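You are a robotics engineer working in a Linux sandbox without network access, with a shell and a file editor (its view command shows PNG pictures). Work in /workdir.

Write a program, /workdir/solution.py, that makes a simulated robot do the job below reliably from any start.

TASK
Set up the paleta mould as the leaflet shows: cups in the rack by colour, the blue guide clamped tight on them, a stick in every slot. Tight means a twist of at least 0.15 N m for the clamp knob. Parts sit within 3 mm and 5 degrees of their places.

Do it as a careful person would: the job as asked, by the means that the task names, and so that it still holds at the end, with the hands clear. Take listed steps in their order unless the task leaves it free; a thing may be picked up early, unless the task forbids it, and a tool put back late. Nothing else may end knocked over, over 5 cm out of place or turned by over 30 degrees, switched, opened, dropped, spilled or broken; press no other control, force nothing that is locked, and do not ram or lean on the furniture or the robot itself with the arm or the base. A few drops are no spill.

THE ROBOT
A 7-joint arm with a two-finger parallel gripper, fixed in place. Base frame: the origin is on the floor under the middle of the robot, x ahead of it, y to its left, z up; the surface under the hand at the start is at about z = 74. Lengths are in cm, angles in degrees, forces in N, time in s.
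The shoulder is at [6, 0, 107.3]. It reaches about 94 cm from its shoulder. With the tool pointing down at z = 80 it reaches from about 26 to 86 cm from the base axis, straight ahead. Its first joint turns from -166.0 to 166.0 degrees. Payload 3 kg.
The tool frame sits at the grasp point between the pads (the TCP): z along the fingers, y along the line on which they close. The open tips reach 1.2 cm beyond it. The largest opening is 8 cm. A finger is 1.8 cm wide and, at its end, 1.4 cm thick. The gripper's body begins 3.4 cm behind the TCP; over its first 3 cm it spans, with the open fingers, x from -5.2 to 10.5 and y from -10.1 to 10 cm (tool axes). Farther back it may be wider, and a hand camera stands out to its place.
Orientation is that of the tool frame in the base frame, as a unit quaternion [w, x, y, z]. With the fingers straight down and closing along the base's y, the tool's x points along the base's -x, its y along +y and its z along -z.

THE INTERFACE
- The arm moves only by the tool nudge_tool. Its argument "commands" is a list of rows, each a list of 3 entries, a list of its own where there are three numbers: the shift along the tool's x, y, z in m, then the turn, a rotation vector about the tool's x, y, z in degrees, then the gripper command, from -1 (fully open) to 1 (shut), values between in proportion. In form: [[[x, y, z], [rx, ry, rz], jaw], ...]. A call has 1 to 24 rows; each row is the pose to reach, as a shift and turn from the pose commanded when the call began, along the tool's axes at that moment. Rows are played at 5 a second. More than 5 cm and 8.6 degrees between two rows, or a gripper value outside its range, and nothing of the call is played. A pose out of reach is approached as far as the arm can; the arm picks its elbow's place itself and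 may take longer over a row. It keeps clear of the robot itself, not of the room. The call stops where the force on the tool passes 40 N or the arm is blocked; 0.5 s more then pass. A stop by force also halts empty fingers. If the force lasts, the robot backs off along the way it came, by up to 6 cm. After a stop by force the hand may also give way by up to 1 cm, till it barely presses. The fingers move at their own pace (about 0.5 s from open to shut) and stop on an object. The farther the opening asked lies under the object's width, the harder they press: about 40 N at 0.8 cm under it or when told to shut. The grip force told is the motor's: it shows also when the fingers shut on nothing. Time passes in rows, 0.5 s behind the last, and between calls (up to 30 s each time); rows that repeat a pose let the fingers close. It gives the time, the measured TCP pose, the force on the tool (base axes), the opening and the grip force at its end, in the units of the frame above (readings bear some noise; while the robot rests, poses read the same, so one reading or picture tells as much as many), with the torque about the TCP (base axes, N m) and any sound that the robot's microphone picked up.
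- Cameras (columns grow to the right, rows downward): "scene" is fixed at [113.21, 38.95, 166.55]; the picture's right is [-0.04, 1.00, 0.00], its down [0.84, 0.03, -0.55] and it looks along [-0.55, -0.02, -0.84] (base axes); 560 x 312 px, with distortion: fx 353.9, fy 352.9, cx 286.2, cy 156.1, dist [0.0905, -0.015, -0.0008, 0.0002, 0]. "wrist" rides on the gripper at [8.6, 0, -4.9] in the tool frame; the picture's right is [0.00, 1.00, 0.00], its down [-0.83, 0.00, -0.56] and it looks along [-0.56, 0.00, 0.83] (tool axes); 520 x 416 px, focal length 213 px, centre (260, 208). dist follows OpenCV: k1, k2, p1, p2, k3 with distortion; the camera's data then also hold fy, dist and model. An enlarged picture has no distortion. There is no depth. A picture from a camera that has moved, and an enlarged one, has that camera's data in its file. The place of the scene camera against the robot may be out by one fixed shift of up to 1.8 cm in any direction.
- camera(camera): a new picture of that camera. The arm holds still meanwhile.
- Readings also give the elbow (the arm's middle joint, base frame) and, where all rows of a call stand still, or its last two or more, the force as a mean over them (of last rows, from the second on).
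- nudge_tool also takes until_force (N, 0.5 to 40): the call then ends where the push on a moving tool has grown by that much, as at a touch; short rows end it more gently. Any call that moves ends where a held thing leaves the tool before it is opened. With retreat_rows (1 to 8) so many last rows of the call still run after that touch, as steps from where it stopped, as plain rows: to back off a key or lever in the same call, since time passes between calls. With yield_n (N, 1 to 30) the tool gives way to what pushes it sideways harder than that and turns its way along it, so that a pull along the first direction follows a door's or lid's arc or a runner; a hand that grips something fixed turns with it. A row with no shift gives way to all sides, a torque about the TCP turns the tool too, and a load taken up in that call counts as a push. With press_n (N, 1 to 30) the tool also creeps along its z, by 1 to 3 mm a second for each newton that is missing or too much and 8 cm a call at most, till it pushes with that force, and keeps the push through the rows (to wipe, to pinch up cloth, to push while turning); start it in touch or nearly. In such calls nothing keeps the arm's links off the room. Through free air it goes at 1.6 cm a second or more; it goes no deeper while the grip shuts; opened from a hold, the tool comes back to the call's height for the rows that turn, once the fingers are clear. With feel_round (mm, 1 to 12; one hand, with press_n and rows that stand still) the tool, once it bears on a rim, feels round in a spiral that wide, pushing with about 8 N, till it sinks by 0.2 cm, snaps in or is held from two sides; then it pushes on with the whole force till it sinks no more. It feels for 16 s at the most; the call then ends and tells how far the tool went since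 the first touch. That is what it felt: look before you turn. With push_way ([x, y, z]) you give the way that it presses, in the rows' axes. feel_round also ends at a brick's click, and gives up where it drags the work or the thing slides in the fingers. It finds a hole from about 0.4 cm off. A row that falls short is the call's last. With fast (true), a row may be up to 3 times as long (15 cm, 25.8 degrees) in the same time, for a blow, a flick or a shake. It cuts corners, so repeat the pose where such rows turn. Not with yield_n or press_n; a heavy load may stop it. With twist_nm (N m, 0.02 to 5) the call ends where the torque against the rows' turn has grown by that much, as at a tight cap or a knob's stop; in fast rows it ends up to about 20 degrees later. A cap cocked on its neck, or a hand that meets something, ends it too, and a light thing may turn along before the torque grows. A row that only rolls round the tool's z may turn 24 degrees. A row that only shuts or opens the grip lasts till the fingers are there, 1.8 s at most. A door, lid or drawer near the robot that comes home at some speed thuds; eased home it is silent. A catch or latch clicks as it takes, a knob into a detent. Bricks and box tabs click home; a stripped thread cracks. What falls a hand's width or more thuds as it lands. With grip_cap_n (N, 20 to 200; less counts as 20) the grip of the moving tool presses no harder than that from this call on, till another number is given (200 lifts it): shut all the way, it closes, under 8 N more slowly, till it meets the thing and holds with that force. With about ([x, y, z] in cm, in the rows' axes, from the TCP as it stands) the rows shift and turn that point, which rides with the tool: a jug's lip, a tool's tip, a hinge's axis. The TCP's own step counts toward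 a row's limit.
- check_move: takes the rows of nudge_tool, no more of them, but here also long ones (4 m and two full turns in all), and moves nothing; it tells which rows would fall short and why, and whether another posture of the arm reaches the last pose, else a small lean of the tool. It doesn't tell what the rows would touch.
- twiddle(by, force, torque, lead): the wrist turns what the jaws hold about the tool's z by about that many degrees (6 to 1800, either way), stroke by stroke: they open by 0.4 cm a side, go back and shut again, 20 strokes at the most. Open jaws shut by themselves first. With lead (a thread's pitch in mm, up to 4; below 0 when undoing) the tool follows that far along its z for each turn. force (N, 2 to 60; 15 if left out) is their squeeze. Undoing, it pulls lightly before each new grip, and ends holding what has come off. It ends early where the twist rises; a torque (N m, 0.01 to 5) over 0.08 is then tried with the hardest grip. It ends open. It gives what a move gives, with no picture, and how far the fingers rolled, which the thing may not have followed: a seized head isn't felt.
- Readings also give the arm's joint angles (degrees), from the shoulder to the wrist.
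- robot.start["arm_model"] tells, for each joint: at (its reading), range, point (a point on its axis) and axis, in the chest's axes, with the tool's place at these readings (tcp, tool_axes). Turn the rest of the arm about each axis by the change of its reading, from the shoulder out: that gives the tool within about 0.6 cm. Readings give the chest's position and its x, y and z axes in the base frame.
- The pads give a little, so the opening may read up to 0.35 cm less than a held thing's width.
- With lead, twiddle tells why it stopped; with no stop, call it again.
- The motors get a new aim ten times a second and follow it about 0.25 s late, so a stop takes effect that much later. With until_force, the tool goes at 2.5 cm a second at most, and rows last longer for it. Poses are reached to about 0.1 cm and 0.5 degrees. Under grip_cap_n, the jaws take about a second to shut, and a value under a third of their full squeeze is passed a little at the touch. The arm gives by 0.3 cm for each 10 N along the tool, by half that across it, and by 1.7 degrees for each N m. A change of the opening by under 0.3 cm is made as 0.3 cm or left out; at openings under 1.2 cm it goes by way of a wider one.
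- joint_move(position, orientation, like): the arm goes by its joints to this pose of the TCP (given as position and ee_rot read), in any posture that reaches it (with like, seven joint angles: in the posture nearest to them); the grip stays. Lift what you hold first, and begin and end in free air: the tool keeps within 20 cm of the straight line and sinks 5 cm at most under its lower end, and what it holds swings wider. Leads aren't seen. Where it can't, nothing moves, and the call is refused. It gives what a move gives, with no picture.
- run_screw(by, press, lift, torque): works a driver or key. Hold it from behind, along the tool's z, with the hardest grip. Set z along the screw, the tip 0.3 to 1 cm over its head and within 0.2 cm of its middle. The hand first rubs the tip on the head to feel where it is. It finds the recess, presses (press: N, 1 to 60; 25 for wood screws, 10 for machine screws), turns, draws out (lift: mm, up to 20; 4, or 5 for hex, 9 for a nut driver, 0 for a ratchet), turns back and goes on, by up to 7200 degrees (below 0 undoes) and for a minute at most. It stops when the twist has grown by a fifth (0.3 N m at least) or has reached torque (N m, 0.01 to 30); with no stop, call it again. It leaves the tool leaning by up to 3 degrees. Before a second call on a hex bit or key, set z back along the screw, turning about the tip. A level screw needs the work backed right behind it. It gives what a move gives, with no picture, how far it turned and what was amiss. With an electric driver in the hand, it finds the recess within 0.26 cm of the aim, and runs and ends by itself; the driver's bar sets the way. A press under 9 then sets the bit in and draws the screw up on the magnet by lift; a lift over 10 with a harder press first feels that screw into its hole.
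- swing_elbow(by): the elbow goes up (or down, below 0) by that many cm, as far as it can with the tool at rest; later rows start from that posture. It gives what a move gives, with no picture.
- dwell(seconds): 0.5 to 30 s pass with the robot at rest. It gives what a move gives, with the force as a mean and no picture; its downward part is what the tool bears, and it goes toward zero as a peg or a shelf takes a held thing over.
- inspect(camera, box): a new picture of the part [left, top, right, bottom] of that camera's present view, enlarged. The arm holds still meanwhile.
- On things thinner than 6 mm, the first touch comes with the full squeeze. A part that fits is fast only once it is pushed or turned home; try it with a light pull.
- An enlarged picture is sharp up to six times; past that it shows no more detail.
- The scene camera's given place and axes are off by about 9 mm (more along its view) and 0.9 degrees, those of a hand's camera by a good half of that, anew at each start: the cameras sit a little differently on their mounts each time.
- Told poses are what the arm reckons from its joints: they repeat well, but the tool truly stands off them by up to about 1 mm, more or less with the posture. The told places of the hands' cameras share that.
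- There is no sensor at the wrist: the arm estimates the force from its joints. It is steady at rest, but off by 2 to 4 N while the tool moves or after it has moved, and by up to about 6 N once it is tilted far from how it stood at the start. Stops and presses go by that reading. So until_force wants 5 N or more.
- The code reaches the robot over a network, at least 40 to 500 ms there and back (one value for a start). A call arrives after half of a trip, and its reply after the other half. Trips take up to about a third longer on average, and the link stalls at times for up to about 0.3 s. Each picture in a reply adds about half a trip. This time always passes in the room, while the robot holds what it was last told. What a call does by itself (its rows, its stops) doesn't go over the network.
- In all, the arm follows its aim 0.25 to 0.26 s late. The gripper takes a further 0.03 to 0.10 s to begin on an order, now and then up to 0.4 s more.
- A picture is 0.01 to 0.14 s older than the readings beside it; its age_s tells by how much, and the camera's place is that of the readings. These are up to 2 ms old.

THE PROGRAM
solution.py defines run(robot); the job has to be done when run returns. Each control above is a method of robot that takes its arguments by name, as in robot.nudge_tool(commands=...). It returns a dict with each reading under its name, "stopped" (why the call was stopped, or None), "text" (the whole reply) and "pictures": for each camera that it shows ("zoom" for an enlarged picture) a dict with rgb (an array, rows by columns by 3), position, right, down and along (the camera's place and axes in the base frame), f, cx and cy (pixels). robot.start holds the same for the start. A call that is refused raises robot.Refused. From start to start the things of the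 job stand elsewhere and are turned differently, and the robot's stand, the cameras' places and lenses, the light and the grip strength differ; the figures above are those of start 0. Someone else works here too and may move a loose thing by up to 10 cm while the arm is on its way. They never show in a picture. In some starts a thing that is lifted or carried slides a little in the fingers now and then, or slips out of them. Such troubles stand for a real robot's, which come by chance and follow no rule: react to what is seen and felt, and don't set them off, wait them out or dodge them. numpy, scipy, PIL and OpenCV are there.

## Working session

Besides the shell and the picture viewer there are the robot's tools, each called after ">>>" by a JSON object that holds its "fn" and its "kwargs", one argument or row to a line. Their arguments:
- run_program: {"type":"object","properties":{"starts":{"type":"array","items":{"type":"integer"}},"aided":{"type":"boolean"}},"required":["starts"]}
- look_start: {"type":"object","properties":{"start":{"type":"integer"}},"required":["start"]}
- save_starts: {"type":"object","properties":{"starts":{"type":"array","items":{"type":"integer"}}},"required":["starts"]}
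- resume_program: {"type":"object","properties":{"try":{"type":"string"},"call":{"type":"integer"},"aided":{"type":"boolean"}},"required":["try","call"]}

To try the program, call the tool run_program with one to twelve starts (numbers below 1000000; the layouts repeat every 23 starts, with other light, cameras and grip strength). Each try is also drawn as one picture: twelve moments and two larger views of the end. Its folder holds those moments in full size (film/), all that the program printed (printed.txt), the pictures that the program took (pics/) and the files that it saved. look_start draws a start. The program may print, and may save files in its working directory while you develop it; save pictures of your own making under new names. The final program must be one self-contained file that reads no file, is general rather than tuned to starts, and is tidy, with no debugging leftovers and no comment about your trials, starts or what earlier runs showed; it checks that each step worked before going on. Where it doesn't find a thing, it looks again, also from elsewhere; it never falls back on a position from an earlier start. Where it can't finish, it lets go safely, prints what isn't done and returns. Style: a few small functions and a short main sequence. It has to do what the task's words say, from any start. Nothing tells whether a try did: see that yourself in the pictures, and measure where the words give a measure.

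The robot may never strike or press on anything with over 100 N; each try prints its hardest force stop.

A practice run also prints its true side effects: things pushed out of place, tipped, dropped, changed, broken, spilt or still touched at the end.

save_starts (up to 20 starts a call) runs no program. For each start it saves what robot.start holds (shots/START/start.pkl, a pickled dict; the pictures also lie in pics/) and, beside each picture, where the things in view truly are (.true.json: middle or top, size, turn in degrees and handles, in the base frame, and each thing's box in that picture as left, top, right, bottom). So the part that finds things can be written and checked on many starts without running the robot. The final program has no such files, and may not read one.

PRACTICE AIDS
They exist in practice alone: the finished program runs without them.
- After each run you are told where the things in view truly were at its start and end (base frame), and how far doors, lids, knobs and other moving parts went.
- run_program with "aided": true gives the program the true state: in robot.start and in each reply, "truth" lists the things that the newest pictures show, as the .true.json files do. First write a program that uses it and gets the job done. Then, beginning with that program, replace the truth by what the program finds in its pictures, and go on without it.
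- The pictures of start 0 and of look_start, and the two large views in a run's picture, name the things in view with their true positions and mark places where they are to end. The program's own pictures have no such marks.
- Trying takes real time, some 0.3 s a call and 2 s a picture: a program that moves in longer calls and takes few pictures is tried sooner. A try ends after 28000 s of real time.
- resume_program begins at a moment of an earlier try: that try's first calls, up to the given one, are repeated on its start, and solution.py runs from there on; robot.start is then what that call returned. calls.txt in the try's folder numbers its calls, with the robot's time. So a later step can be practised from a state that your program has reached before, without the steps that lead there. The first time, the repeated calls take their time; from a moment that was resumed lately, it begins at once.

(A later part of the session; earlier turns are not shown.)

```bash
cd /workdir && cat src/f_things.py src/f_u_sticks.py
```

```text
# ---------------------------------------------------------------- loose parts

Hold = namedtuple("Hold", "pose width cost final drop", defaults=(False, 0.0))


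class Kind:
    """A kind of part: its convex bodies, the ways it can lie, its seats in the rack and how many sides look alike."""

    def __init__(self, name, bodies, rests, seats, sides, cell, least, grip, marks=None):
        self.name, self.bodies, self.seats, self.sides, self.marks = name, bodies, seats, sides, marks
        self.least, self.grip, self.holds = least, grip, []
        self.likes = [turn(z=360 * k / sides) for k in range(sides)]
        self.boxes = [(corners.min(0), corners.max(0)) for corners, _ in bodies]
        self.corners = np.concatenate([corners for corners, _ in bodies])
        self.low, self.high = self.corners.min(0), self.corners.max(0)
        self.middle = (self.low + self.high) / 2
        self.faces = ConvexHull(self.corners).equations
        points = self.middle + grid(*[np.arange(-k, k + 1) * cell for k in ((self.high - self.middle) / cell + 2).astype(int)]).reshape(-1, 3)
        depth = self.depth(points)
        deep = depth > min(0.2, depth.max() / 2)
        self.inside, self.shell = points[deep], points[(depth < -0.4) & (depth > -0.4 - cell)]
        self.balls = np.concatenate([np.column_stack([points, depth])[deep][::2], np.pad(self.corners[::2], ((0, 0), (0, 1)))])
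        self.rests = [shift(*-carry(rest, self.middle)[:2], -carry(rest, self.corners)[:, 2].min()) @ rest for rest in rests]

    def depth(self, points):
        """How far inside the part the points lie."""
        return -(points @ self.faces[:, :3].T + self.faces[:, 3]).max(-1)

    def add_holds(self, yaw, width, heights, tilts, backs, cost=0.0, final=False):
        """Ways to grip across a width: tilted from the part's axis, and drawn back toward the fingertips."""
        hand = hand_balls(width + 2 * MARGIN)
        for height, tilt, back in itertools.product(heights, tilts, backs):
            for tilt in {tilt, -tilt}:
                pose = downward((0, 0, height), yaw, tilt) @ shift(z=-back)
                bite = max(self.depth(carry(pose, (0, 0, z))) - 0.4 * z for z in (0.2, 0.6, 1.0))
                if bite > 0 and clearance([box(np.eye(4), *corners) for corners in self.boxes], [pose], hand)[0] > 0.25:
                    self.holds.append(Hold(pose, width, cost + 0.2 * back + ramp(bite, 0.6, 0), final))


def lolly(start):
    """The corners of a stick from that far above its lower end."""
    corners = carry(shift(z=STICK_LENGTH / 2) @ turn(y=90), prism(STICK_LENGTH / 2, 0.5, 0.5, -0.1, 0.1))
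    return np.maximum(corners, (-1, -1, start))


def low_holds(yaw, width, ground):
    """Pinches of a lying stick, fingertips on the ground; it is let go well over the guide and slides home."""
    for height, tilt, level_ in itertools.product((1.0, 3.0, 5.0, 7.0, 8.7, 10.4), (42, 50, 58, 66, 90), (13.2, 17.0)):
        final = tilt < 70 and level_ - height < 7.3
        if final or level_ < 14:
            yield Hold(downward((*ground, height), yaw, tilt) @ shift(*-FINGERTIP), width,
                       abs(tilt - 50) / 40 + abs(height - 9) / 8 + level_ / 13, final, level_ - height)


CUP = Kind("cup", [(np.concatenate([ring(0.93, 2.25, 0, 0.3), ring(1.23, 2.55, 8.8, 0.4)]), None)],
           [turn(), turn(y=91.8), turn(x=91.8), turn(x=180)], [shift(x, y, CUP_SEAT) for x, y in PLACES],
           sides=2, cell=0.8, least=0.7, grip=20, marks=loop(ring(1.1, 2.4, 8.8, 0.25)))
CUP.add_holds(90, 2.5, (7.8, 7.2), (0, 12, 24), (0, 0.6), final=True)
CUP.add_holds(90, 2.5, (7.8, 7.2), (35, 45, 55, 65), (0, 0.6))
CUP.add_holds(0, 5.1, (7.8, 7.2), (0, 12, 24, 35, 45, 55, 65), (0, 0.6), 0.2)
CUP.add_holds(90, 2.4, (2.0, 4.4, 6.5), (60, 75, 90, 105, 120, 135), (0.6, 1.5, 2.1), 0.2)
CUP.add_holds(0, 4.9, (2.0, 4.4, 6.5), (60, 75, 90, 105, 120, 135), (0.3, 0.7), 0.2)
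KNOB = Kind("knob", [(lathe((1.3, 0.65), (1.42, 0.85), (1.42, 1.9), (1.25, 2.1)), "black"), (lathe((0.9, 0), (0.9, 0.65)), "brass")],
            [turn(), turn(y=90), turn(x=180), turn(y=58.5)], [shift(0, y, THREAD_START) for y in STUDS],
            sides=24, cell=0.5, least=0.55, grip=200)
KNOB.add_holds(0, 2.8, (1.4,), (0,), (0.25,), final=True)
KNOB.add_holds(0, 2.8, (1.4,), (15, 28, 40, 48), (0.25, 0.6), 0.3, final=True)
KNOB.add_holds(0, 2.8, (1.4,), (48, 62, 75, 90, 105, 118, 132, 140, 152, 180), (0.25, 0.6, 1.0), 0.3)
GUIDE = Kind("guide", [(prism(3.4, 15.3, 0.05, -GUIDE_THICK, 0), None), (prism(0.55, 2.2, 0.2, 0, 2.2), None)],
             [turn()], [shift(z=GUIDE_TOP)], sides=1, cell=1.0, least=0.5, grip=200,
             marks=np.concatenate([loop(ring(0.385, 0.385, 0, 0.385, 10) + dot) for dot in DOTS]))
GUIDE.add_holds(0, 4.4, (1.5,), (0, 12, 24), (0,), final=True)
GUIDE.add_holds(180, 4.4, (1.5,), (0, 12, 24), (0,), final=True)
STICK = Kind("stick", [(lolly(0), None)], [turn(y=90)], [shift(x, y, STICK_SEAT) for x, y in PLACES],
             sides=2, cell=0.5, least=0.6, grip=40)
STICK.likes += [like @ shift(z=STICK_LENGTH) @ turn(x=180) for like in STICK.likes]
STICK.holds += [Hold(downward((0, y, STICK_LENGTH - 0.3), 90, tilt), 0.2, abs(y), True) for y in (0, 0.3, -0.3) for tilt in (0, 14, -14)]
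STICK.holds += [Hold(downward((0, 0, STICK_LENGTH - 0.4), yaw, tilt), width, 2.0, True, 1.0)
                for yaw, width in ((0, 1.0), (90, 0.2)) for tilt in (0, 14, 28, -14, -28)]
STICK.holds += [*low_holds(0, 1.0, (0.1, 0)), *low_holds(90, 0.2, (0, 0.4))]
STUB = Kind("stick", [(lolly(GUIDE_TOP - STICK_SEAT), None)], [], [], sides=2, cell=0.5, least=0.5, grip=0)


class Thing:
    """One loose part: where it is thought to be, and its seat in the rack once it is there."""

    def __init__(self, kind, material, pose=None):
        self.kind, self.material, self.pose = kind, material, pose
        self.name = f"{material} cup" if kind is CUP else kind.name
        self.in_hand = self.seat = None
        self.sure = self.astray = self.lost = False

    @property
    def done(self):
        return self.seat is not None

    @property
    def fallen(self):
        return self.kind is STICK and self.pose[2, 2] < 0.99

    @property
    def middle(self):
        return carry(self.pose, self.kind.middle)

    @property
    def seated(self):
        """What shows of it in its seat."""
        return Thing(STUB, self.material) if self.kind is STICK else self

    def bodies(self, view, pose):
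        """Its bodies with their materials, the farthest from the camera first."""
        eye = carry(inv(pose), view.pose[:3, 3])
        return sorted([(corners, material or self.material) for corners, material in self.kind.bodies],
                      key=lambda body: -np.linalg.norm(body[0].mean(0) - eye))

    def shape(self, view, pose):
        edges = [(silhouette(view, pose, corners), material) for corners, material in self.bodies(view, pose)]
        if self.kind is KNOB:
            (far, material), (near, _) = edges
            edges[0] = far[beyond(view.project(carry(pose, near[:, 0])), view.project(carry(pose, far.mean(1)))) > 0], material
        if self.kind.marks is not None and angle(carry(inv(pose), view.pose[:3, 3]) - self.kind.marks[0, 0], Z) < 75:
            edges.append((self.kind.marks, "dark"))
        return edges


def beyond(corners, pixels):
    """How far the pixels lie outside the convex hull of the corners."""
    sides = ConvexHull(corners, qhull_options="QJ").equations
    return (pixels @ sides[:, :2].T + sides[:, 2]).max(1)


def ground(boxes, points):
    """The height of the highest level top under each point."""
    height = np.zeros(points.shape[:-1])
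    for pose, half in boxes:
        over = (np.abs((points - pose[:3, 3]) @ pose[:3, :2]) < half[:2]).all(-1)
        height = np.where(over & (pose[2, 2] > 0.99), np.maximum(height, pose[2, 3] + half[2]), height)
    return height


def evidence(view, material, points):
    """How much the picture shows the material at the points, and where no other cup is in the way."""
    value = view.sample(view.tint(material), points)
    return value, view.sees(points) & (view.sample(view.tint("cup"), points) - value < 0.5)


def agreement(views, thing, pose):
    """From 0 to 1, how well the thing's image at the pose covers its colours; None where no view can tell."""
    middle, span = carry(pose, thing.kind.middle), np.linalg.norm(thing.kind.high - thing.kind.middle) + 1
    shared = total = 0.0
    for view in views:
        across = unit(np.cross(middle - view.pose[:3, 3], view.pose[:3, 1]))
        down = unit(np.cross(middle - view.pose[:3, 3], across))
        points = middle + grid(*[np.linspace(-span, span, 70)] * 2).reshape(-1, 2) @ [across, down]
        pixels, drawn, near = view.project(points), np.full(len(points), -1), False
        bodies = thing.bodies(view, pose)
        for i, (corners, _) in enumerate(bodies):
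            outside = beyond(view.project(carry(pose, corners)), pixels) / view.scale(middle)
            drawn, near = np.where(outside < 0, i, drawn), near | (outside < 0.6)
        open_ = near & evidence(view, thing.material, points)[1]
        if open_.sum() > 0.3 * near.sum():
            for i, (_, material) in enumerate(bodies):
                value, mask = view.sample(view.tint(material), points[open_]), drawn[open_] == i
                shared, total = shared + 2 * value[mask].sum(), total + value.sum() + mask.sum()
    return shared / total if total else None


def settle(views, thing, pose, spread, reaches=(0.8, 0.5, 0.3, 0.2, 0.12)):
    """Fits a thing to the pictures, with the spread along level axes (x along a lying thing); gives a score and the pose.

    Shadows have a knob's colour, so a knob also has to show its edges.
    """
    about = inv(pose) @ level(carry(pose, thing.kind.middle), heading(pose[:3, 2]))
    pose, share = fit(views, pose, thing.shape, spread, reaches, about)
    crisp = 0.4 + 0.6 * ramp(share, 0.15, 0.32) if thing.kind is KNOB else 1.0
    return crisp * (agreement(views, thing, pose) or 0.0), pose


def search_guide(views, guide, near, half):
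    """Scores and poses for the ways the guide could lie within half of near."""
    fits = []
    for height in (-0.4, 0.8, 2.0, 3.8, 7.0, GUIDE_TOP, 12.3):
        pose, score = spot(views, "blue", shift(z=BOARD_HEIGHT + height - near[2, 3]) @ near, (6.8, 30.6), half + 17, np.arange(-90, 90, 3))
        if score > 0.12:
            score, pose = settle(views, guide, pose, (0.6, 0.6, 0.8, 5, 5, 5), (1.0, 0.8, 0.5, 0.3, 0.2, 0.12))
            fits.append(((score + fit(views, pose, fixed(GUIDE.marks, "dark"), [0.01] * 6, [0.12])[1]) / 2, pose))
    return fits


def carve(views, material, space, floor, others):
    """For each point of space, how surely all views show the material there."""
    shown, seen = np.zeros((2, *space.shape[:-1]))
    for view in views:
        value, open_ = evidence(view, material, space)
        shown, seen = shown + value * open_, seen + open_
    filled = (shown / np.maximum(seen, 2)) ** 3 * (space[..., 2] > floor[..., None])
    busy = filled > 0.05
    filled[busy] *= distance_to(others, space[busy]) > 0.5
    return filled


def lay_out(kind, rest, filled, corner, spots):
    """For each yaw of a part that rests so, how well it fills the carved space at the best spot, and that pose; the best first."""
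    ways = []
    for yaw in np.arange(0, 360 / kind.sides if abs(rest[2, 2]) > 0.9 else 360, 30):
        scores = 0
        for points, sign in ((kind.inside, 1), (kind.shell[::3], -1)):
            cells = np.round((spots[:, None] + carry(turn(z=yaw) @ rest, points) - corner) / CELL).astype(int)
            scores = scores + sign * filled[tuple(np.moveaxis(np.clip(cells, 0, np.array(filled.shape) - 1), -1, 0))].mean(-1)
        ways.append((scores.max(), level(spots[scores.argmax()], yaw) @ rest))
    return sorted(ways, key=lambda way: -way[0])


def search(views, thing, floors, others, middle, half):
    """Scores and poses for the best ways a thing could rest within half of the middle."""
    corner = np.array([*middle[:2] - half, BOARD_HEIGHT - TABLE_DROP - CELL / 2])
    flat = corner + grid(*[np.arange(0, 2 * half, CELL)] * 2, [0.0])[:, :, 0]
    floor = ground(floors, flat)
    space = flat[:, :, None] + np.arange(0, 14, CELL)[:, None] * Z
    filled = carve(views, thing.material, space, floor, others) * (floor > 0)[..., None]
    heap = (filled * (space[..., 2] < floor[..., None] + thing.kind.high.max() + 0.5)).sum(2)
    heap = cv2.GaussianBlur(heap, (0, 0), 2) - cv2.GaussianBlur(heap, (0, 0), 7)
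    peaks, guesses = np.argwhere((heap == cv2.dilate(heap, np.ones((9, 9)))) & (heap > 0.1)), []
    for peak, rest in itertools.product(peaks[np.argsort(-heap[tuple(peaks.T)])[:10]], thing.kind.rests):
        cells = tuple(np.clip(peak + grid(*[np.arange(-5, 6)] * 2).reshape(-1, 2), 0, len(flat) - 1).T)
        ways = lay_out(thing.kind, rest, filled, corner, np.column_stack([flat[cells][:, :2], floor[cells]]))
        guesses += [(score * 0.9 ** rank, pose) for rank, (score, pose) in enumerate(ways)]
    guesses.sort(key=lambda guess: -guess[0])
    fits = [settle(views, thing, pose, (1, 1, 0.05, 0, 0, 20)) for score, pose in guesses[:24] if score > 0.25 * guesses[0][0]]
    fits.sort(key=lambda found: -found[0])
    leaning = [settle(views, thing, pose, (1, 1, 1, 20, 20, 20), (1.2, 1.2, 0.8, 0.8, 0.5, 0.3, 0.2, 0.12)) for _, pose in fits[:4]]
    return fits + [(score - 0.06, pose) for score, pose in leaning]


# ---------------------------------------------------------------- finding a fallen stick

class Strips:
    """For each of 16 directions in a view, a map of how much each pixel looks like the middle of a wooden strip."""

    def __init__(self, view, middle):
        self.view, self.zoom, maps = view, min(8 / view.scale(middle), 1.0), []
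        pale, wood = (cv2.resize(view.tint(name), None, fx=self.zoom, fy=self.zoom, interpolation=cv2.INTER_AREA) for name in ("pale", "wood"))
        offsets = grid(*[np.arange(-14.0, 15)] * 2)[..., ::-1]
        for way in np.arange(16) * np.pi / 16:
            normal = np.array([-np.sin(way), np.cos(way)])
            run, across = offsets @ (normal[1], -normal[0]), offsets @ normal
            kernel = across * np.exp(-across ** 2 / 1.3 - run ** 2 / 50)
            edge, best = cv2.filter2D(pale, -1, np.float32(2 * kernel / np.abs(kernel).sum())), 0
            for half in (1.2, 2.5, 4.0):
                left, right = (side * cv2.warpAffine(edge, np.column_stack([np.eye(2), side * half * normal]), edge.shape[::-1]) for side in (1, -1))
                best = np.maximum(best, np.maximum(np.minimum(left, right), 0.5 * np.minimum(-left, -right)))
            maps.append(wood * best ** 2 / (best ** 2 + 0.035 ** 2))
        self.maps = np.float32(maps)

    def peaks(self, middle, half):
        """The camera's place, and for the clearest strips near the middle the ray to each and the normal of its plane."""
        view, best, eye = self.view, self.maps.max(0), self.view.pose[:3, 3]
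        rows, columns = np.nonzero((best == cv2.dilate(best, np.ones((5, 5)))) & (best > 0.2))
        ways = np.sqrt(self.maps[:, rows, columns].T ** 4 @ np.exp(2j * np.pi * np.arange(16) / 16))
        pixels = (np.column_stack([columns, rows]) + 0.5) / self.zoom - 0.5
        rays = unit(np.column_stack([(pixels - view.centre) / view.focal, np.ones(len(rows))]) @ view.pose[:3, :3].T)
        normals = unit(np.cross(rays, np.column_stack([ways.real, ways.imag]) @ view.pose[:3, :2].T))
        near = np.flatnonzero(np.linalg.norm(np.cross(middle - eye, rays), axis=1) < 1.2 * half)
        near = near[np.argsort(-best[rows, columns][near])[:200]]
        return eye, rays[near], normals[near]

    def at(self, points):
        """How well the view shows a strip at each point of rows of points, running along its row."""
        pixels = (self.view.project(points) + 0.5) * self.zoom - 0.5
        ways = np.round(heading((pixels[:, -1] - pixels[:, 0]).T) * 16 / 180) % 16
        pixels = np.clip(pixels, 0, np.array(self.maps.shape[:0:-1]) - 1) + ways[:, None, None] * (0, self.maps.shape[1])
        return pick(np.concatenate(self.maps), pixels)


def in_sight(view, walls, points):
    """Which points the view shows, and not behind one of the boxes."""
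    seen = view.sees(points)
    for pose, half in walls:
        eye, local = carry(inv(pose), view.pose[:3, 3]), carry(inv(pose), points)
        low, high = (-half - eye) / (local - eye), (half - eye) / (local - eye)
        seen &= np.minimum(low, high).max(-1) > np.minimum(np.maximum(low, high).min(-1), 0.97)
    return seen


def stick_ends(middles, ways):
    return middles[:, None] + unit(ways)[:, None] * np.array([[-0.5], [0.5]]) * STICK_LENGTH


def crossings(strips, middle, half):
    """The ends of sticks near the middle that would explain a strip in one view and a strip in another."""
    for (eye, rays, normals), (other, _, planes) in itertools.permutations([one.peaks(middle, half) for one in strips], 2):
        points = eye + rays[:, None] * (planes @ (other - eye) / (rays @ planes.T + 1e-9))[..., None]
        ways = np.cross(normals[:, None], planes)
        near = (np.abs(points - (*middle[:2], BOARD_HEIGHT + 6)) < (half, half, 8)).all(-1) & (np.linalg.norm(ways, axis=-1) > 0.3)
        ends = stick_ends(points[near], ways[near])
        yield from ends[ends[..., 2].min(1) > BOARD_HEIGHT - 2.5]


def line_scores(strips, walls, ends):
    """How well the views show a stick between each pair of ends, and none beyond them."""
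    points = ends[:, :1] + np.r_[-0.22, -0.12, np.linspace(0.04, 0.96, 10), 1.12, 1.22][:, None] * (ends[:, 1:] - ends[:, :1])
    seen = [in_sight(one.view, walls, points) for one in strips]
    shown = sum(one.at(points) * mask for one, mask in zip(strips, seen)) / np.maximum(sum(seen), 2.5)
    return shown[:, 2:-2].mean(1) - 0.3 * shown[:, [0, 1, -2, -1]].mean(1)


def may_rest(boxes, others, ends, slack):
    """Whether a stick between each pair of ends would be none of the others, pass through no box, and bear on some with both halves."""
    points = np.linspace(ends[:, 0], ends[:, 1], 9)
    gaps = distance_to(boxes, points)
    borne = np.maximum(gaps[:5].min(0), gaps[4:].min(0)) < 0.6 + slack
    return borne & (gaps.min(0) > -slack) & ((distance_to(others, points) < 0.5).sum(0) < 4)


def outlined(view, walls, pose, groups, slack):
    """For the faintest of these groups of a stick's edges, the share that the view shows in one line; NaN where all are hidden."""
    shares = []
    for points, found, normal, _, _ in filter(None, [snap(view, pose, edges, "any", 0.26) for edges in groups]):
        points = carry(pose, points)
        if in_sight(view, walls, points).mean() > 0.7:
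            miss = ((found - view.project(points)) * normal).sum(1) / view.scale(points)
            shares.append(np.mean(np.abs(miss - np.clip(np.median(miss), -0.12, 0.12)) < slack))
    return min(shares, default=np.nan)


def fit_stick(views, walls, start, end):
    """Fits a stick near these ends; gives its pose and how well its edges, long sides and tips show. A level one is flat or on edge."""
    axis, shape, shares = level(start, heading(end - start)) @ turn(y=angle(end - start, Z)), Thing(STICK, "any").shape, []
    steep = abs(axis[2, 2]) > 0.55
    slid = [fit(views, axis @ turn(z=roll), shape, (0, 0, 1, 0, 0, 0), (1.0, 0.6, 0.4))[0] for roll in range(0, 180, 30 if steep else 90)]
    pose, share = max((fit(views, pose, shape, (0.2, 0.2, 0.4, 1.5, 1.5, 10 * steep), (0.25, 0.2, 0.15, 0.12, 0.1), shift(*STICK.middle))
                       for pose in slid), key=lambda found: found[1])
    for view in views:
        edges = silhouette(view, pose, STICK.corners)
        part = np.round(edges[..., 2].sum(1) / STICK_LENGTH)
        shares.append((outlined(view, walls, pose, edges[part == 1][:, None], 0.04),
                       outlined(view, walls, pose, (edges[part == 0], edges[part == 2]), 0.08)))
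    return pose, [share, *np.nansum(shares, 0) / np.maximum(np.isfinite(shares).sum(0), 2)]


def search_stick(views, boxes, walls, others, middle, half):
    """Scores and poses for the ways a stick could lie or lean within half of the middle."""
    views, fits, random = [view for view in views if view.camera == "wrist"], [], np.random.default_rng(0)
    strips, boxes = [Strips(view, middle) for view in views], [one for one in boxes if distance_to([one], middle) < 1.5 * half + 6]
    lines = np.array([stick_ends(middle[None], X[None])[0], *crossings(strips, middle, half)])
    lines = lines[np.argsort(-line_scores(strips, walls, lines))[:6000]]
    lines = lines[may_rest(boxes, others, lines, 0.8)]
    while len(lines) and len(fits) < 12:
        first = best = lines[0]
        for spread in (0.8, 0.6, 0.45, 0.3, 0.2):
            tries = best + spread * (random.normal(0, 0.5, (200, 2, 3)) + random.normal(0, 2, (200, 1, 1)) * unit(best[1] - best[0]))
            tries = np.concatenate([[best], stick_ends(tries.mean(1), tries[:, 1] - tries[:, 0])])
            scores = line_scores(strips, walls, tries) - 0.3 * ~may_rest(boxes, others, tries, 0.1)
            best = tries[scores.argmax()]
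        for start, end in (first, best):
            lines = lines[np.linalg.norm(np.cross(lines - start, unit(end - start)), axis=-1).max(1) > 1.2]
        pose, shares = fit_stick(views, walls, *best)
        fits.append((np.mean([scores.max(), *shares]), pose))
    return [(score, pose) for score, pose in fits if may_rest(boxes, others, carry(pose, [[0 * Z, STICK_LENGTH * Z]]), 0.25)[0]]
```

```bash
cd /workdir && cat src/g_bench.py src/h_find.py
```

```text
# ---------------------------------------------------------------- the bench: what stands where, and safe ways between

class Bench:
    """What is known about the table, and moves that keep clear of it."""

    def __init__(self, robot):
        self.arm = Arm(robot)
        self.board = self.rack = self.leaflet = self.holder = None
        self.things = []
        self.held = self.hold = None

    def all(self, kind):
        return [thing for thing in self.things if thing.kind is kind]

    def fixtures(self):
        boxes = [box(self.board, *corners) for corners in [TABLE, BOARD] + SUPPORTS] + [box(self.rack, *corners) for corners in RACK_BOXES]
        boxes.append(box(self.leaflet @ LEAFLET_FACE, (-LEAFLET_HEIGHT / 2, -LEAFLET_WIDTH / 2, -0.5),
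                         (LEAFLET_HEIGHT / 2, LEAFLET_WIDTH / 2, 0.3)))
        boxes.append(box(self.leaflet, (-22, -LEAFLET_WIDTH / 2, 0), (-12, LEAFLET_WIDTH / 2, 20)))
        return boxes + [box(self.holder, *HOLDER)]

    def obstacles(self, without=None):
        return self.fixtures() + [box(thing.pose, *corners) for thing in self.things for corners in thing.kind.boxes
                                  if thing.pose is not None and thing not in (without, self.held)]

    def keep_outs(self):
        """The obstacles, and all the room into which a part may have been moved."""
        return self.obstacles() + [box(self.board, (-14, -55, -20), (30, 45, 11.5))]

    def move_rack(self, pose):
        """Notes where the rack is now; what sits in it goes along."""
        for thing in self.things:
            if thing.done:
                thing.pose = pose @ inv(self.rack) @ thing.pose
        self.rack = pose

    def free_seats(self, thing):
        """The seats for its kind that no other thing takes up."""
        others = [inv(self.rack) @ other.pose for other in self.all(thing.kind) if other is not thing and other.pose is not None]
        return [seat for seat in thing.kind.seats if all(apart(seat, pose) > 2 for pose in others)]

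    def gaps(self, poses, joints, boxes, opening=None):
        """The gaps that the hand with its load, and the arm, leave at each pose."""
        balls = hand_balls(self.arm.width if opening is None else opening)
        if self.held:
            load = self.held.kind.balls
            balls = np.concatenate([balls, np.column_stack([carry(self.held.in_hand, load[:, :3]), load[:, 3]])])
        return clearance(boxes, poses, balls), self.arm.linkage.clearance(boxes, joints)

    def route(self, goal, swing, height):
        """Three legs to the goal (up to that height, across by the joints, down), the joint angles on each and whether they reach."""
        arm, linkage = self.arm, self.arm.linkage
        start, end = [shift(z=max(height - pose[2, 3], 0)) @ pose for pose in (arm.pose, goal)]
        up, down = [arm.pose] + between(arm.pose, start, 3), [end] + between(end, goal, 3)
        joints, reached = linkage.solve(up + [start, end] + down, np.repeat([arm.joints[2], 0, swing], [len(up), 2, len(down)]), 0.4)
        first, last = joints[len(up):len(up) + 2]
        first[6] += np.round((arm.joints[6] - first[6]) / 360) * 360
        across = np.linspace(first, last, int((np.abs(last - first) / [3, 3, 5, 5, 6, 6, 6]).max()) + 2)
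        legs = up, [start] + list(linkage.poses(across)[1:-1]) + [end], down
        return legs, (joints[:len(up)], across, joints[-len(down):]), reached[len(up) + 1:].all()

    def travel(self, goal, swing=0.0):
        """Goes to a pose in free air by the lowest clear way, and arrives with the elbow at that swing."""
        arm, boxes, best = self.arm, self.keep_outs(), (-99, None)
        for height in min(arm.pose[2, 3], goal[2, 3]) + np.array([0, 2, 4, 6, 9, 12, 16, 21, 27, 34, 42]):
            legs, joints, reached = self.route(goal, swing, height)
            up, across, down = [np.array(self.gaps(*leg, boxes)).T - (1.5, 4.5) for leg in zip(legs, joints)]
            spare = min((up - np.minimum(up[0] - 0.1, 0)).min(), across.min(), (down - np.minimum(down[-1] - 0.1, 0)).min())
            if reached and spare > best[0]:
                best = spare, legs
            if best[0] >= 0:
                break
        if best[0] < -1:
            raise Trouble("no clear way for the arm")
        for leg, elbow in zip(best[1], (None, 0.0, swing)):
            if elbow is not None:
                arm.pose_elbow(elbow)
            if apart(arm.pose, leg[-1]) > 0.25 or np.linalg.norm(rotvec(inv(arm.pose) @ leg[-1])) > 0.5:
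                stop = arm.follow([pose for a, b in zip([arm.pose] + leg[1:], leg[1:]) for pose in between(a, b, 4.6, 8)])
                if stop:
                    raise Trouble(f"a move was stopped: {stop}")

    def hidden(self, view, thing):
        """Whether something else stands between the camera and a thing."""
        return distance_to(self.obstacles(thing), np.linspace(view.pose[:3, 3], thing.middle, 60)).min() < 0.7

    def bearing(self, point):
        return heading(point - self.arm.linkage.shoulder)

    def reach(self, thing):
        return np.linalg.norm((thing.middle - self.arm.linkage.shoulder)[:2])

    def view_of(self, point, distance, yaw, lean=0.0):
        """Looks at a point with the hand camera, from as near to the wished stand as the arm can."""
        mount, stands = self.arm.mounts[0], []
        for farther, swing, tilt in itertools.product((0, 4, 9, 16), (0, 20, -20, 45, -45, 80, -80), (0, 12, -12, 26)):
            pose = downward((0, 0, 0), self.bearing(point) + yaw + swing, lean + tilt)
            pose[:3, 3] = point - carry(pose @ mount, (distance + farther) * Z)
            stands.append((farther / 4 + abs(swing) / 20 + abs(tilt) / 12, pose))
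        poses = [pose for _, pose in sorted(stands, key=lambda stand: stand[0])]
        joints, reached = self.arm.linkage.solve(poses)
        hand, links = self.gaps(poses, joints, self.keep_outs())
        good = np.flatnonzero(reached & (hand > 2) & (links > 4))
        if not len(good):
            raise Trouble("no place to look from")
        self.travel(poses[good[0]])
        return self.arm.look()


# ---------------------------------------------------------------- finding everything

RACK_VIEWS = [((8, 0, 3), 28, 0, 0), ((8, -7, 3), 26, 60, 0), ((8, 7, 3), 26, -60, 0), ((6, 0, 3), 30, 0, -22)]
WIDE_VIEWS = [((14, 20, 0), 34, -50, -5), ((14, 16, 0), 34, 50, -5),
              ((5, -28, 3), 34, 65, -5), ((5, -32, 3), 34, 0, -12), ((5, -34, 3), 34, -65, -5)]
FAR_VIEWS = [((x, y, 0), 40, yaw, -8) for x, y in ((15, -45), (20, -5), (15, 40), (-12, 25)) for yaw in (-45, 45)]
RACK_SHARE = 0.42


def tour(bench, stands):
    for point, distance, yaw, lean in stands:
        yield bench.view_of(carry(bench.board, point), distance, yaw, lean)


def first_look(bench):
    """Places the board and the leaflet roughly, by the scene camera."""
    arm = bench.arm
    for height in (116, 128):
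        arm.rise(max(height - arm.pose[2, 3], 1))
        scene = arm.look("scene")
        bench.board = bench.rack = find_board(scene)
        bench.leaflet = None if bench.board is None else find_leaflet(scene, bench.board)
        if bench.leaflet is not None:
            bench.holder = bench.board @ shift(*HOLDER_PLACE)
            return scene
    raise Trouble("the board and the leaflet were not found")


def measure_guide(bench):
    """Tours the board and calibrates the hand camera on the guide; gives the guide's pose and the views."""
    arm, near = bench.arm, bench.board @ shift(*GUIDE_PLACE)
    for _ in range(3):
        dotted, guesses, views = [], [], []
        for view in tour(bench, RACK_VIEWS + WIDE_VIEWS):
            if not views:
                balance(view, bench.board)
            views.append(view)
            guess = spot_guide(view, near) if view.sees(carry(near, DOTS)).mean() > 0.9 else None
            if guess is not None:
                dotted.append(arm.zoom(view, carry(guess, DOTS), 12))
                guesses.append(guess)
        guide = calibrate(arm, dotted, guesses, [])
        guide = None if guide is None else calibrate(arm, dotted, [guide] * len(dotted), views)
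        keep('dotted', *dotted), keep('wide', *views), LOG.update(guide=guide)
        if guide is not None:
            return guide, views
    raise Trouble("the guide was not found")


def measure_fixtures(bench, scene, views):
    """Measures board, rack, holder and leaflet, and corrects the scene camera's place by them."""
    arm, rough = bench.arm, bench.board
    bench.board = fit(views, rough, fixed(BOARD_EDGES, "warm"), (2, 2, 0, 0, 0, 2), (3, 1.5, 0.8, 0.4, 0.2))[0]
    bench.holder = fit(views, bench.board @ shift(*HOLDER_PLACE), fixed(HOLDER_EDGES), (1, 1, 0, 0, 0, 2), (0.8, 0.4, 0.2))[0]
    bench.rack, share = find_rack(views[:len(RACK_VIEWS)], bench.board)
    if share < RACK_SHARE:
        measure_rack(bench)
    arm.skew["scene"] = inv(scene.told) @ bench.board @ inv(rough) @ scene.pose
    rack_edges, now = carry(inv(bench.board) @ bench.rack, RACK_EDGES), arm.look("scene")
    seen, _ = fit([now, arm.zoom(now, carry(bench.rack, RACK_EDGES), 20)], bench.board,
                  lambda view, pose: [(BOARD_EDGES, "warm"), (rack_edges, "any")], (2, 2, 3, 1, 1, 1), (1.5, 1, 0.5, 0.3, 0.2))
    arm.skew["scene"] = inv(now.told) @ bench.board @ inv(seen) @ now.pose
    bench.leaflet = fit([scene] + views[-3:], bench.board @ inv(rough) @ bench.leaflet, fixed(LEAFLET_EDGES),
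                        (2, 2, 0, 0, 0, 4), (2.5, 1.5, 0.8, 0.4))[0]
    keep('scene', scene)
    note('board', pz(bench.board), 'rack', pz(inv(bench.board) @ bench.rack), share, 'skew', pz(arm.skew['wrist']), 'leaflet', pz(inv(bench.board) @ bench.leaflet), 'holder', pz(inv(bench.board) @ bench.holder))


def covered(bench):
    return any(guide.done for guide in bench.all(GUIDE))


def measure_rack(bench):
    """Finds the rack anew, from several sides."""
    views = list(tour(bench, RACK_VIEWS))
    pose, share = (find_covered_rack if covered(bench) else find_rack)(views, bench.rack)
    keep('racks', *views)
    note('RACK', share, pz(inv(bench.rack) @ pose))
    if share < RACK_SHARE - 0.1:
        raise Trouble("the rack was not found")
    bench.move_rack(pose)


def sight_rack(bench, spots=()):
    """Whether the rack is still in its place, as seen from where the hand is; measures it closely at the spots."""
    view, shape = bench.arm.look(), covered_rack_shape if covered(bench) else rack_shape
    pose, share = fit([view], bench.rack, shape, (0.3, 0.3, 0, 0, 0, 0.5), (0.6, 0.4, 0.25, 0.15, 0.1))
    note('sight', share, pz(inv(bench.rack) @ pose)[[0, 1, 5]])
    if share < RACK_SHARE - 0.07 or apart(pose, bench.rack) > 0.4:
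        return False
    if spots:
        close = [bench.arm.zoom(view, carry(bench.rack, points), 15) for points in spots]
        pose, _ = fit(close, bench.rack, shape, (0.15, 0.15, 0, 0, 0, 0.3), (0.3, 0.2, 0.12, 0.08))
        note('close', pz(inv(bench.rack) @ pose)[[0, 1, 5]])
        bench.move_rack(pose)
    return True


def seek(bench, thing, views, middle, half, ruled_out=()):
    """Puts a thing where the views show it best, if they do; in a wide search, a faint stick is lead enough."""
    thing.pose, kind = None, thing.kind
    boxes = bench.obstacles()
    others = [other.pose for other in bench.all(kind) if other.pose is not None]
    taken = [box(other, *kind.boxes[0]) for other in others] + list(ruled_out)
    if kind is GUIDE:
        fits = search_guide(views, thing, level(middle, heading(bench.rack[:3, 0])), half)
    elif kind is STICK:
        walls = [box(bench.holder, *HOLDER), box(bench.rack, (-4.5, -15.3, 0), (4.5, 15.3, 10))]
        fits = search_stick(views, boxes, walls, taken + [box(bench.board, *corners) for corners in SUPPORTS], middle, half)
    else:
        floors = boxes[:2] + [box(bench.rack, *RACK_BOXES[1]), box(bench.holder, *HOLDER)]
        floors += [box(guide.pose, *GUIDE.boxes[0]) for guide in bench.all(GUIDE) if guide.pose is not None]
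        fits = search(views, thing, floors, boxes[2:] + taken, middle, half)
    fits = [(score, pose) for score, pose in fits
            if clearance(boxes, [shift(z=-0.6) @ pose], kind.balls)[0] < 0 < distance_to(taken, carry(pose, kind.middle))
            and all(kind.depth(carry(inv(other) @ pose, kind.inside)).max() < 0.2 for other in others)]
    for seat in bench.free_seats(thing):
        if np.abs(carry(bench.rack, seat[:3, 3]) - middle)[:2].max() < half:
            score, pose = settle(views, thing.seated, bench.rack @ seat, (0.15, 0.15, 0.5, 1, 1, 1))
            fits.append((score + 0.05, pose))
    score, pose = max(fits, key=lambda found: found[0], default=(0.0, None))
    note('seek', thing.material, half, score, None if pose is None else pz(inv(bench.rack) @ pose))
    if score > kind.least - 0.18 * (kind is STICK and half > 10):
        thing.pose = pose
    return thing.pose is not None


def read_pockets(bench):
    """Measures the sticks that stand in the holder; one that should be there and is not is astray. Gives the views."""
    middle, points = carry(bench.holder, 7 * Z), carry(bench.holder, [(x, y, z) for x, y in POCKETS for z in (3, STICK_LENGTH)])
    square = (heading(bench.holder[:3, 0]) - bench.bearing(middle) + 90) % 180 - 90
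    views = [bench.arm.zoom(bench.view_of(middle, 24, square + yaw, 5), points, 12) for yaw in (-70, -25, 25, 70)]
    poses = []
    for x, y in POCKETS:
        fits = [fit(views, bench.holder @ shift(x, y) @ turn(y=lean), Thing(STICK, "any").shape, (0.1, 0.1, 0.05, 1.5, 1.5, 1),
                    (0.4, 0.25, 0.15, 0.1, 0.07), shift(z=1.5)) for lean in (-1.5, 0, 1.5)]
        pose, share = max(fits, key=lambda found: found[1])
        note('pocket', share, pz(inv(bench.holder @ shift(x, y)) @ pose))
        if share > 0.35:
            poses.append(pose)
    keep('pockets', *views)
    for stick in sorted(bench.all(STICK), key=lambda stick: stick.astray):
        if stick.astray or not (stick.done or stick.fallen or stick.lost):
            poses.sort(key=lambda pose: 0 if stick.astray else -apart(pose, stick.pose))
            stick.sure = bool(poses) and (stick.astray or apart(poses[-1], stick.pose) < 1)
            stick.pose, stick.astray = poses.pop() if stick.sure else stick.pose, not stick.sure
    return views


def inspect_round(bench, thing, ruled_out):
    """Looks at a thing's place from several sides and follows it if it is near by; True once it is measured."""
    origin, wide = thing.middle, []
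    for attempt in range(4):
        pose, middle, wide, close = thing.pose, thing.middle, wide[:4], []
        frame = ring(8, 8, 0, 8) if thing.kind is STICK else 1.25 * (carry(pose, thing.kind.corners) - middle)
        for yaw, lean in ((-55, 0), (0, -25), (55, 0), (140, 0))[:3 + (thing.kind is STICK)]:
            wide.append(bench.view_of(middle, 22, yaw, lean))
            close.append(bench.arm.zoom(wide[-1], middle + frame, 12))
        keep('located', *close), keep('around', *wide[-len(close):])
        if seek(bench, thing, close, middle, 7, ruled_out):
            if np.linalg.norm(thing.middle - middle) < 1.5:
                return True
            if thing.kind is STICK:
                continue
        elif attempt:
            ruled_out.append(box(pose, thing.kind.low, thing.kind.high))
        if not seek(bench, thing, wide, origin, 20, ruled_out):
            break
    return False


def locate(bench, thing):
    """Finds a thing from close by: where it was last, else anywhere on the table."""
    lead = thing.pose
    thing.astray, thing.lost = thing.astray or thing.lost, False
    if thing.kind is STICK and apart(lead, bench.holder) < 22 and (thing.astray or not thing.fallen):
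        views = read_pockets(bench)
        if thing.sure:
            return
        if not seek(bench, thing, views, carry(bench.holder, 3 * Z), 10):
            thing.pose = lead
    thing.astray, ruled_out = True, []
    for stands in (None, RACK_VIEWS[1:3] + WIDE_VIEWS, FAR_VIEWS):
        if stands:
            views = list(tour(bench, stands)) + [bench.arm.look("scene")]
            seek(bench, thing, views, carry(bench.board, (8, 0, 0)), 62, ruled_out)
        if thing.pose is not None and inspect_round(bench, thing, ruled_out):
            thing.sure, thing.astray = True, False
            return
    thing.pose, thing.astray, thing.lost = lead, False, True
    raise Lost(f"a {thing.name} was not found")


def survey(bench):
    """Finds the fixtures and lists the loose parts."""
    scene = first_look(bench)
    guide, views = measure_guide(bench)
    measure_fixtures(bench, scene, views)
    bench.things = [Thing(GUIDE, "blue", guide)] + [Thing(STICK, "stick", bench.holder @ shift(x, y)) for x, y in POCKETS]
    bench.things[0].sure = True
    note('guide', pz(inv(bench.rack) @ guide))
    for thing in [Thing(CUP, colour) for colour in 2 * COLOURS] + [Thing(KNOB, "knob") for _ in STUDS]:
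        bench.things.append(thing)
        seen, middle = (views[-3:], (5, -33, 0)) if thing.kind is CUP else (views[:-3], (15, 18, 0))
        thing.astray = not seek(bench, thing, seen, carry(bench.board, middle), 32)
        thing.sure = thing.kind is CUP and not thing.astray and thing.pose[2, 2] > 0.9
    checkpoint(bench, 'survey')


def take_stock(bench, wanted=None):
    """Finds whatever has strayed, and the wanted thing if its pose is not sure."""
    for thing in bench.things:
        if thing.astray or (thing is wanted and not thing.sure):
            locate(bench, thing)
    return True
```

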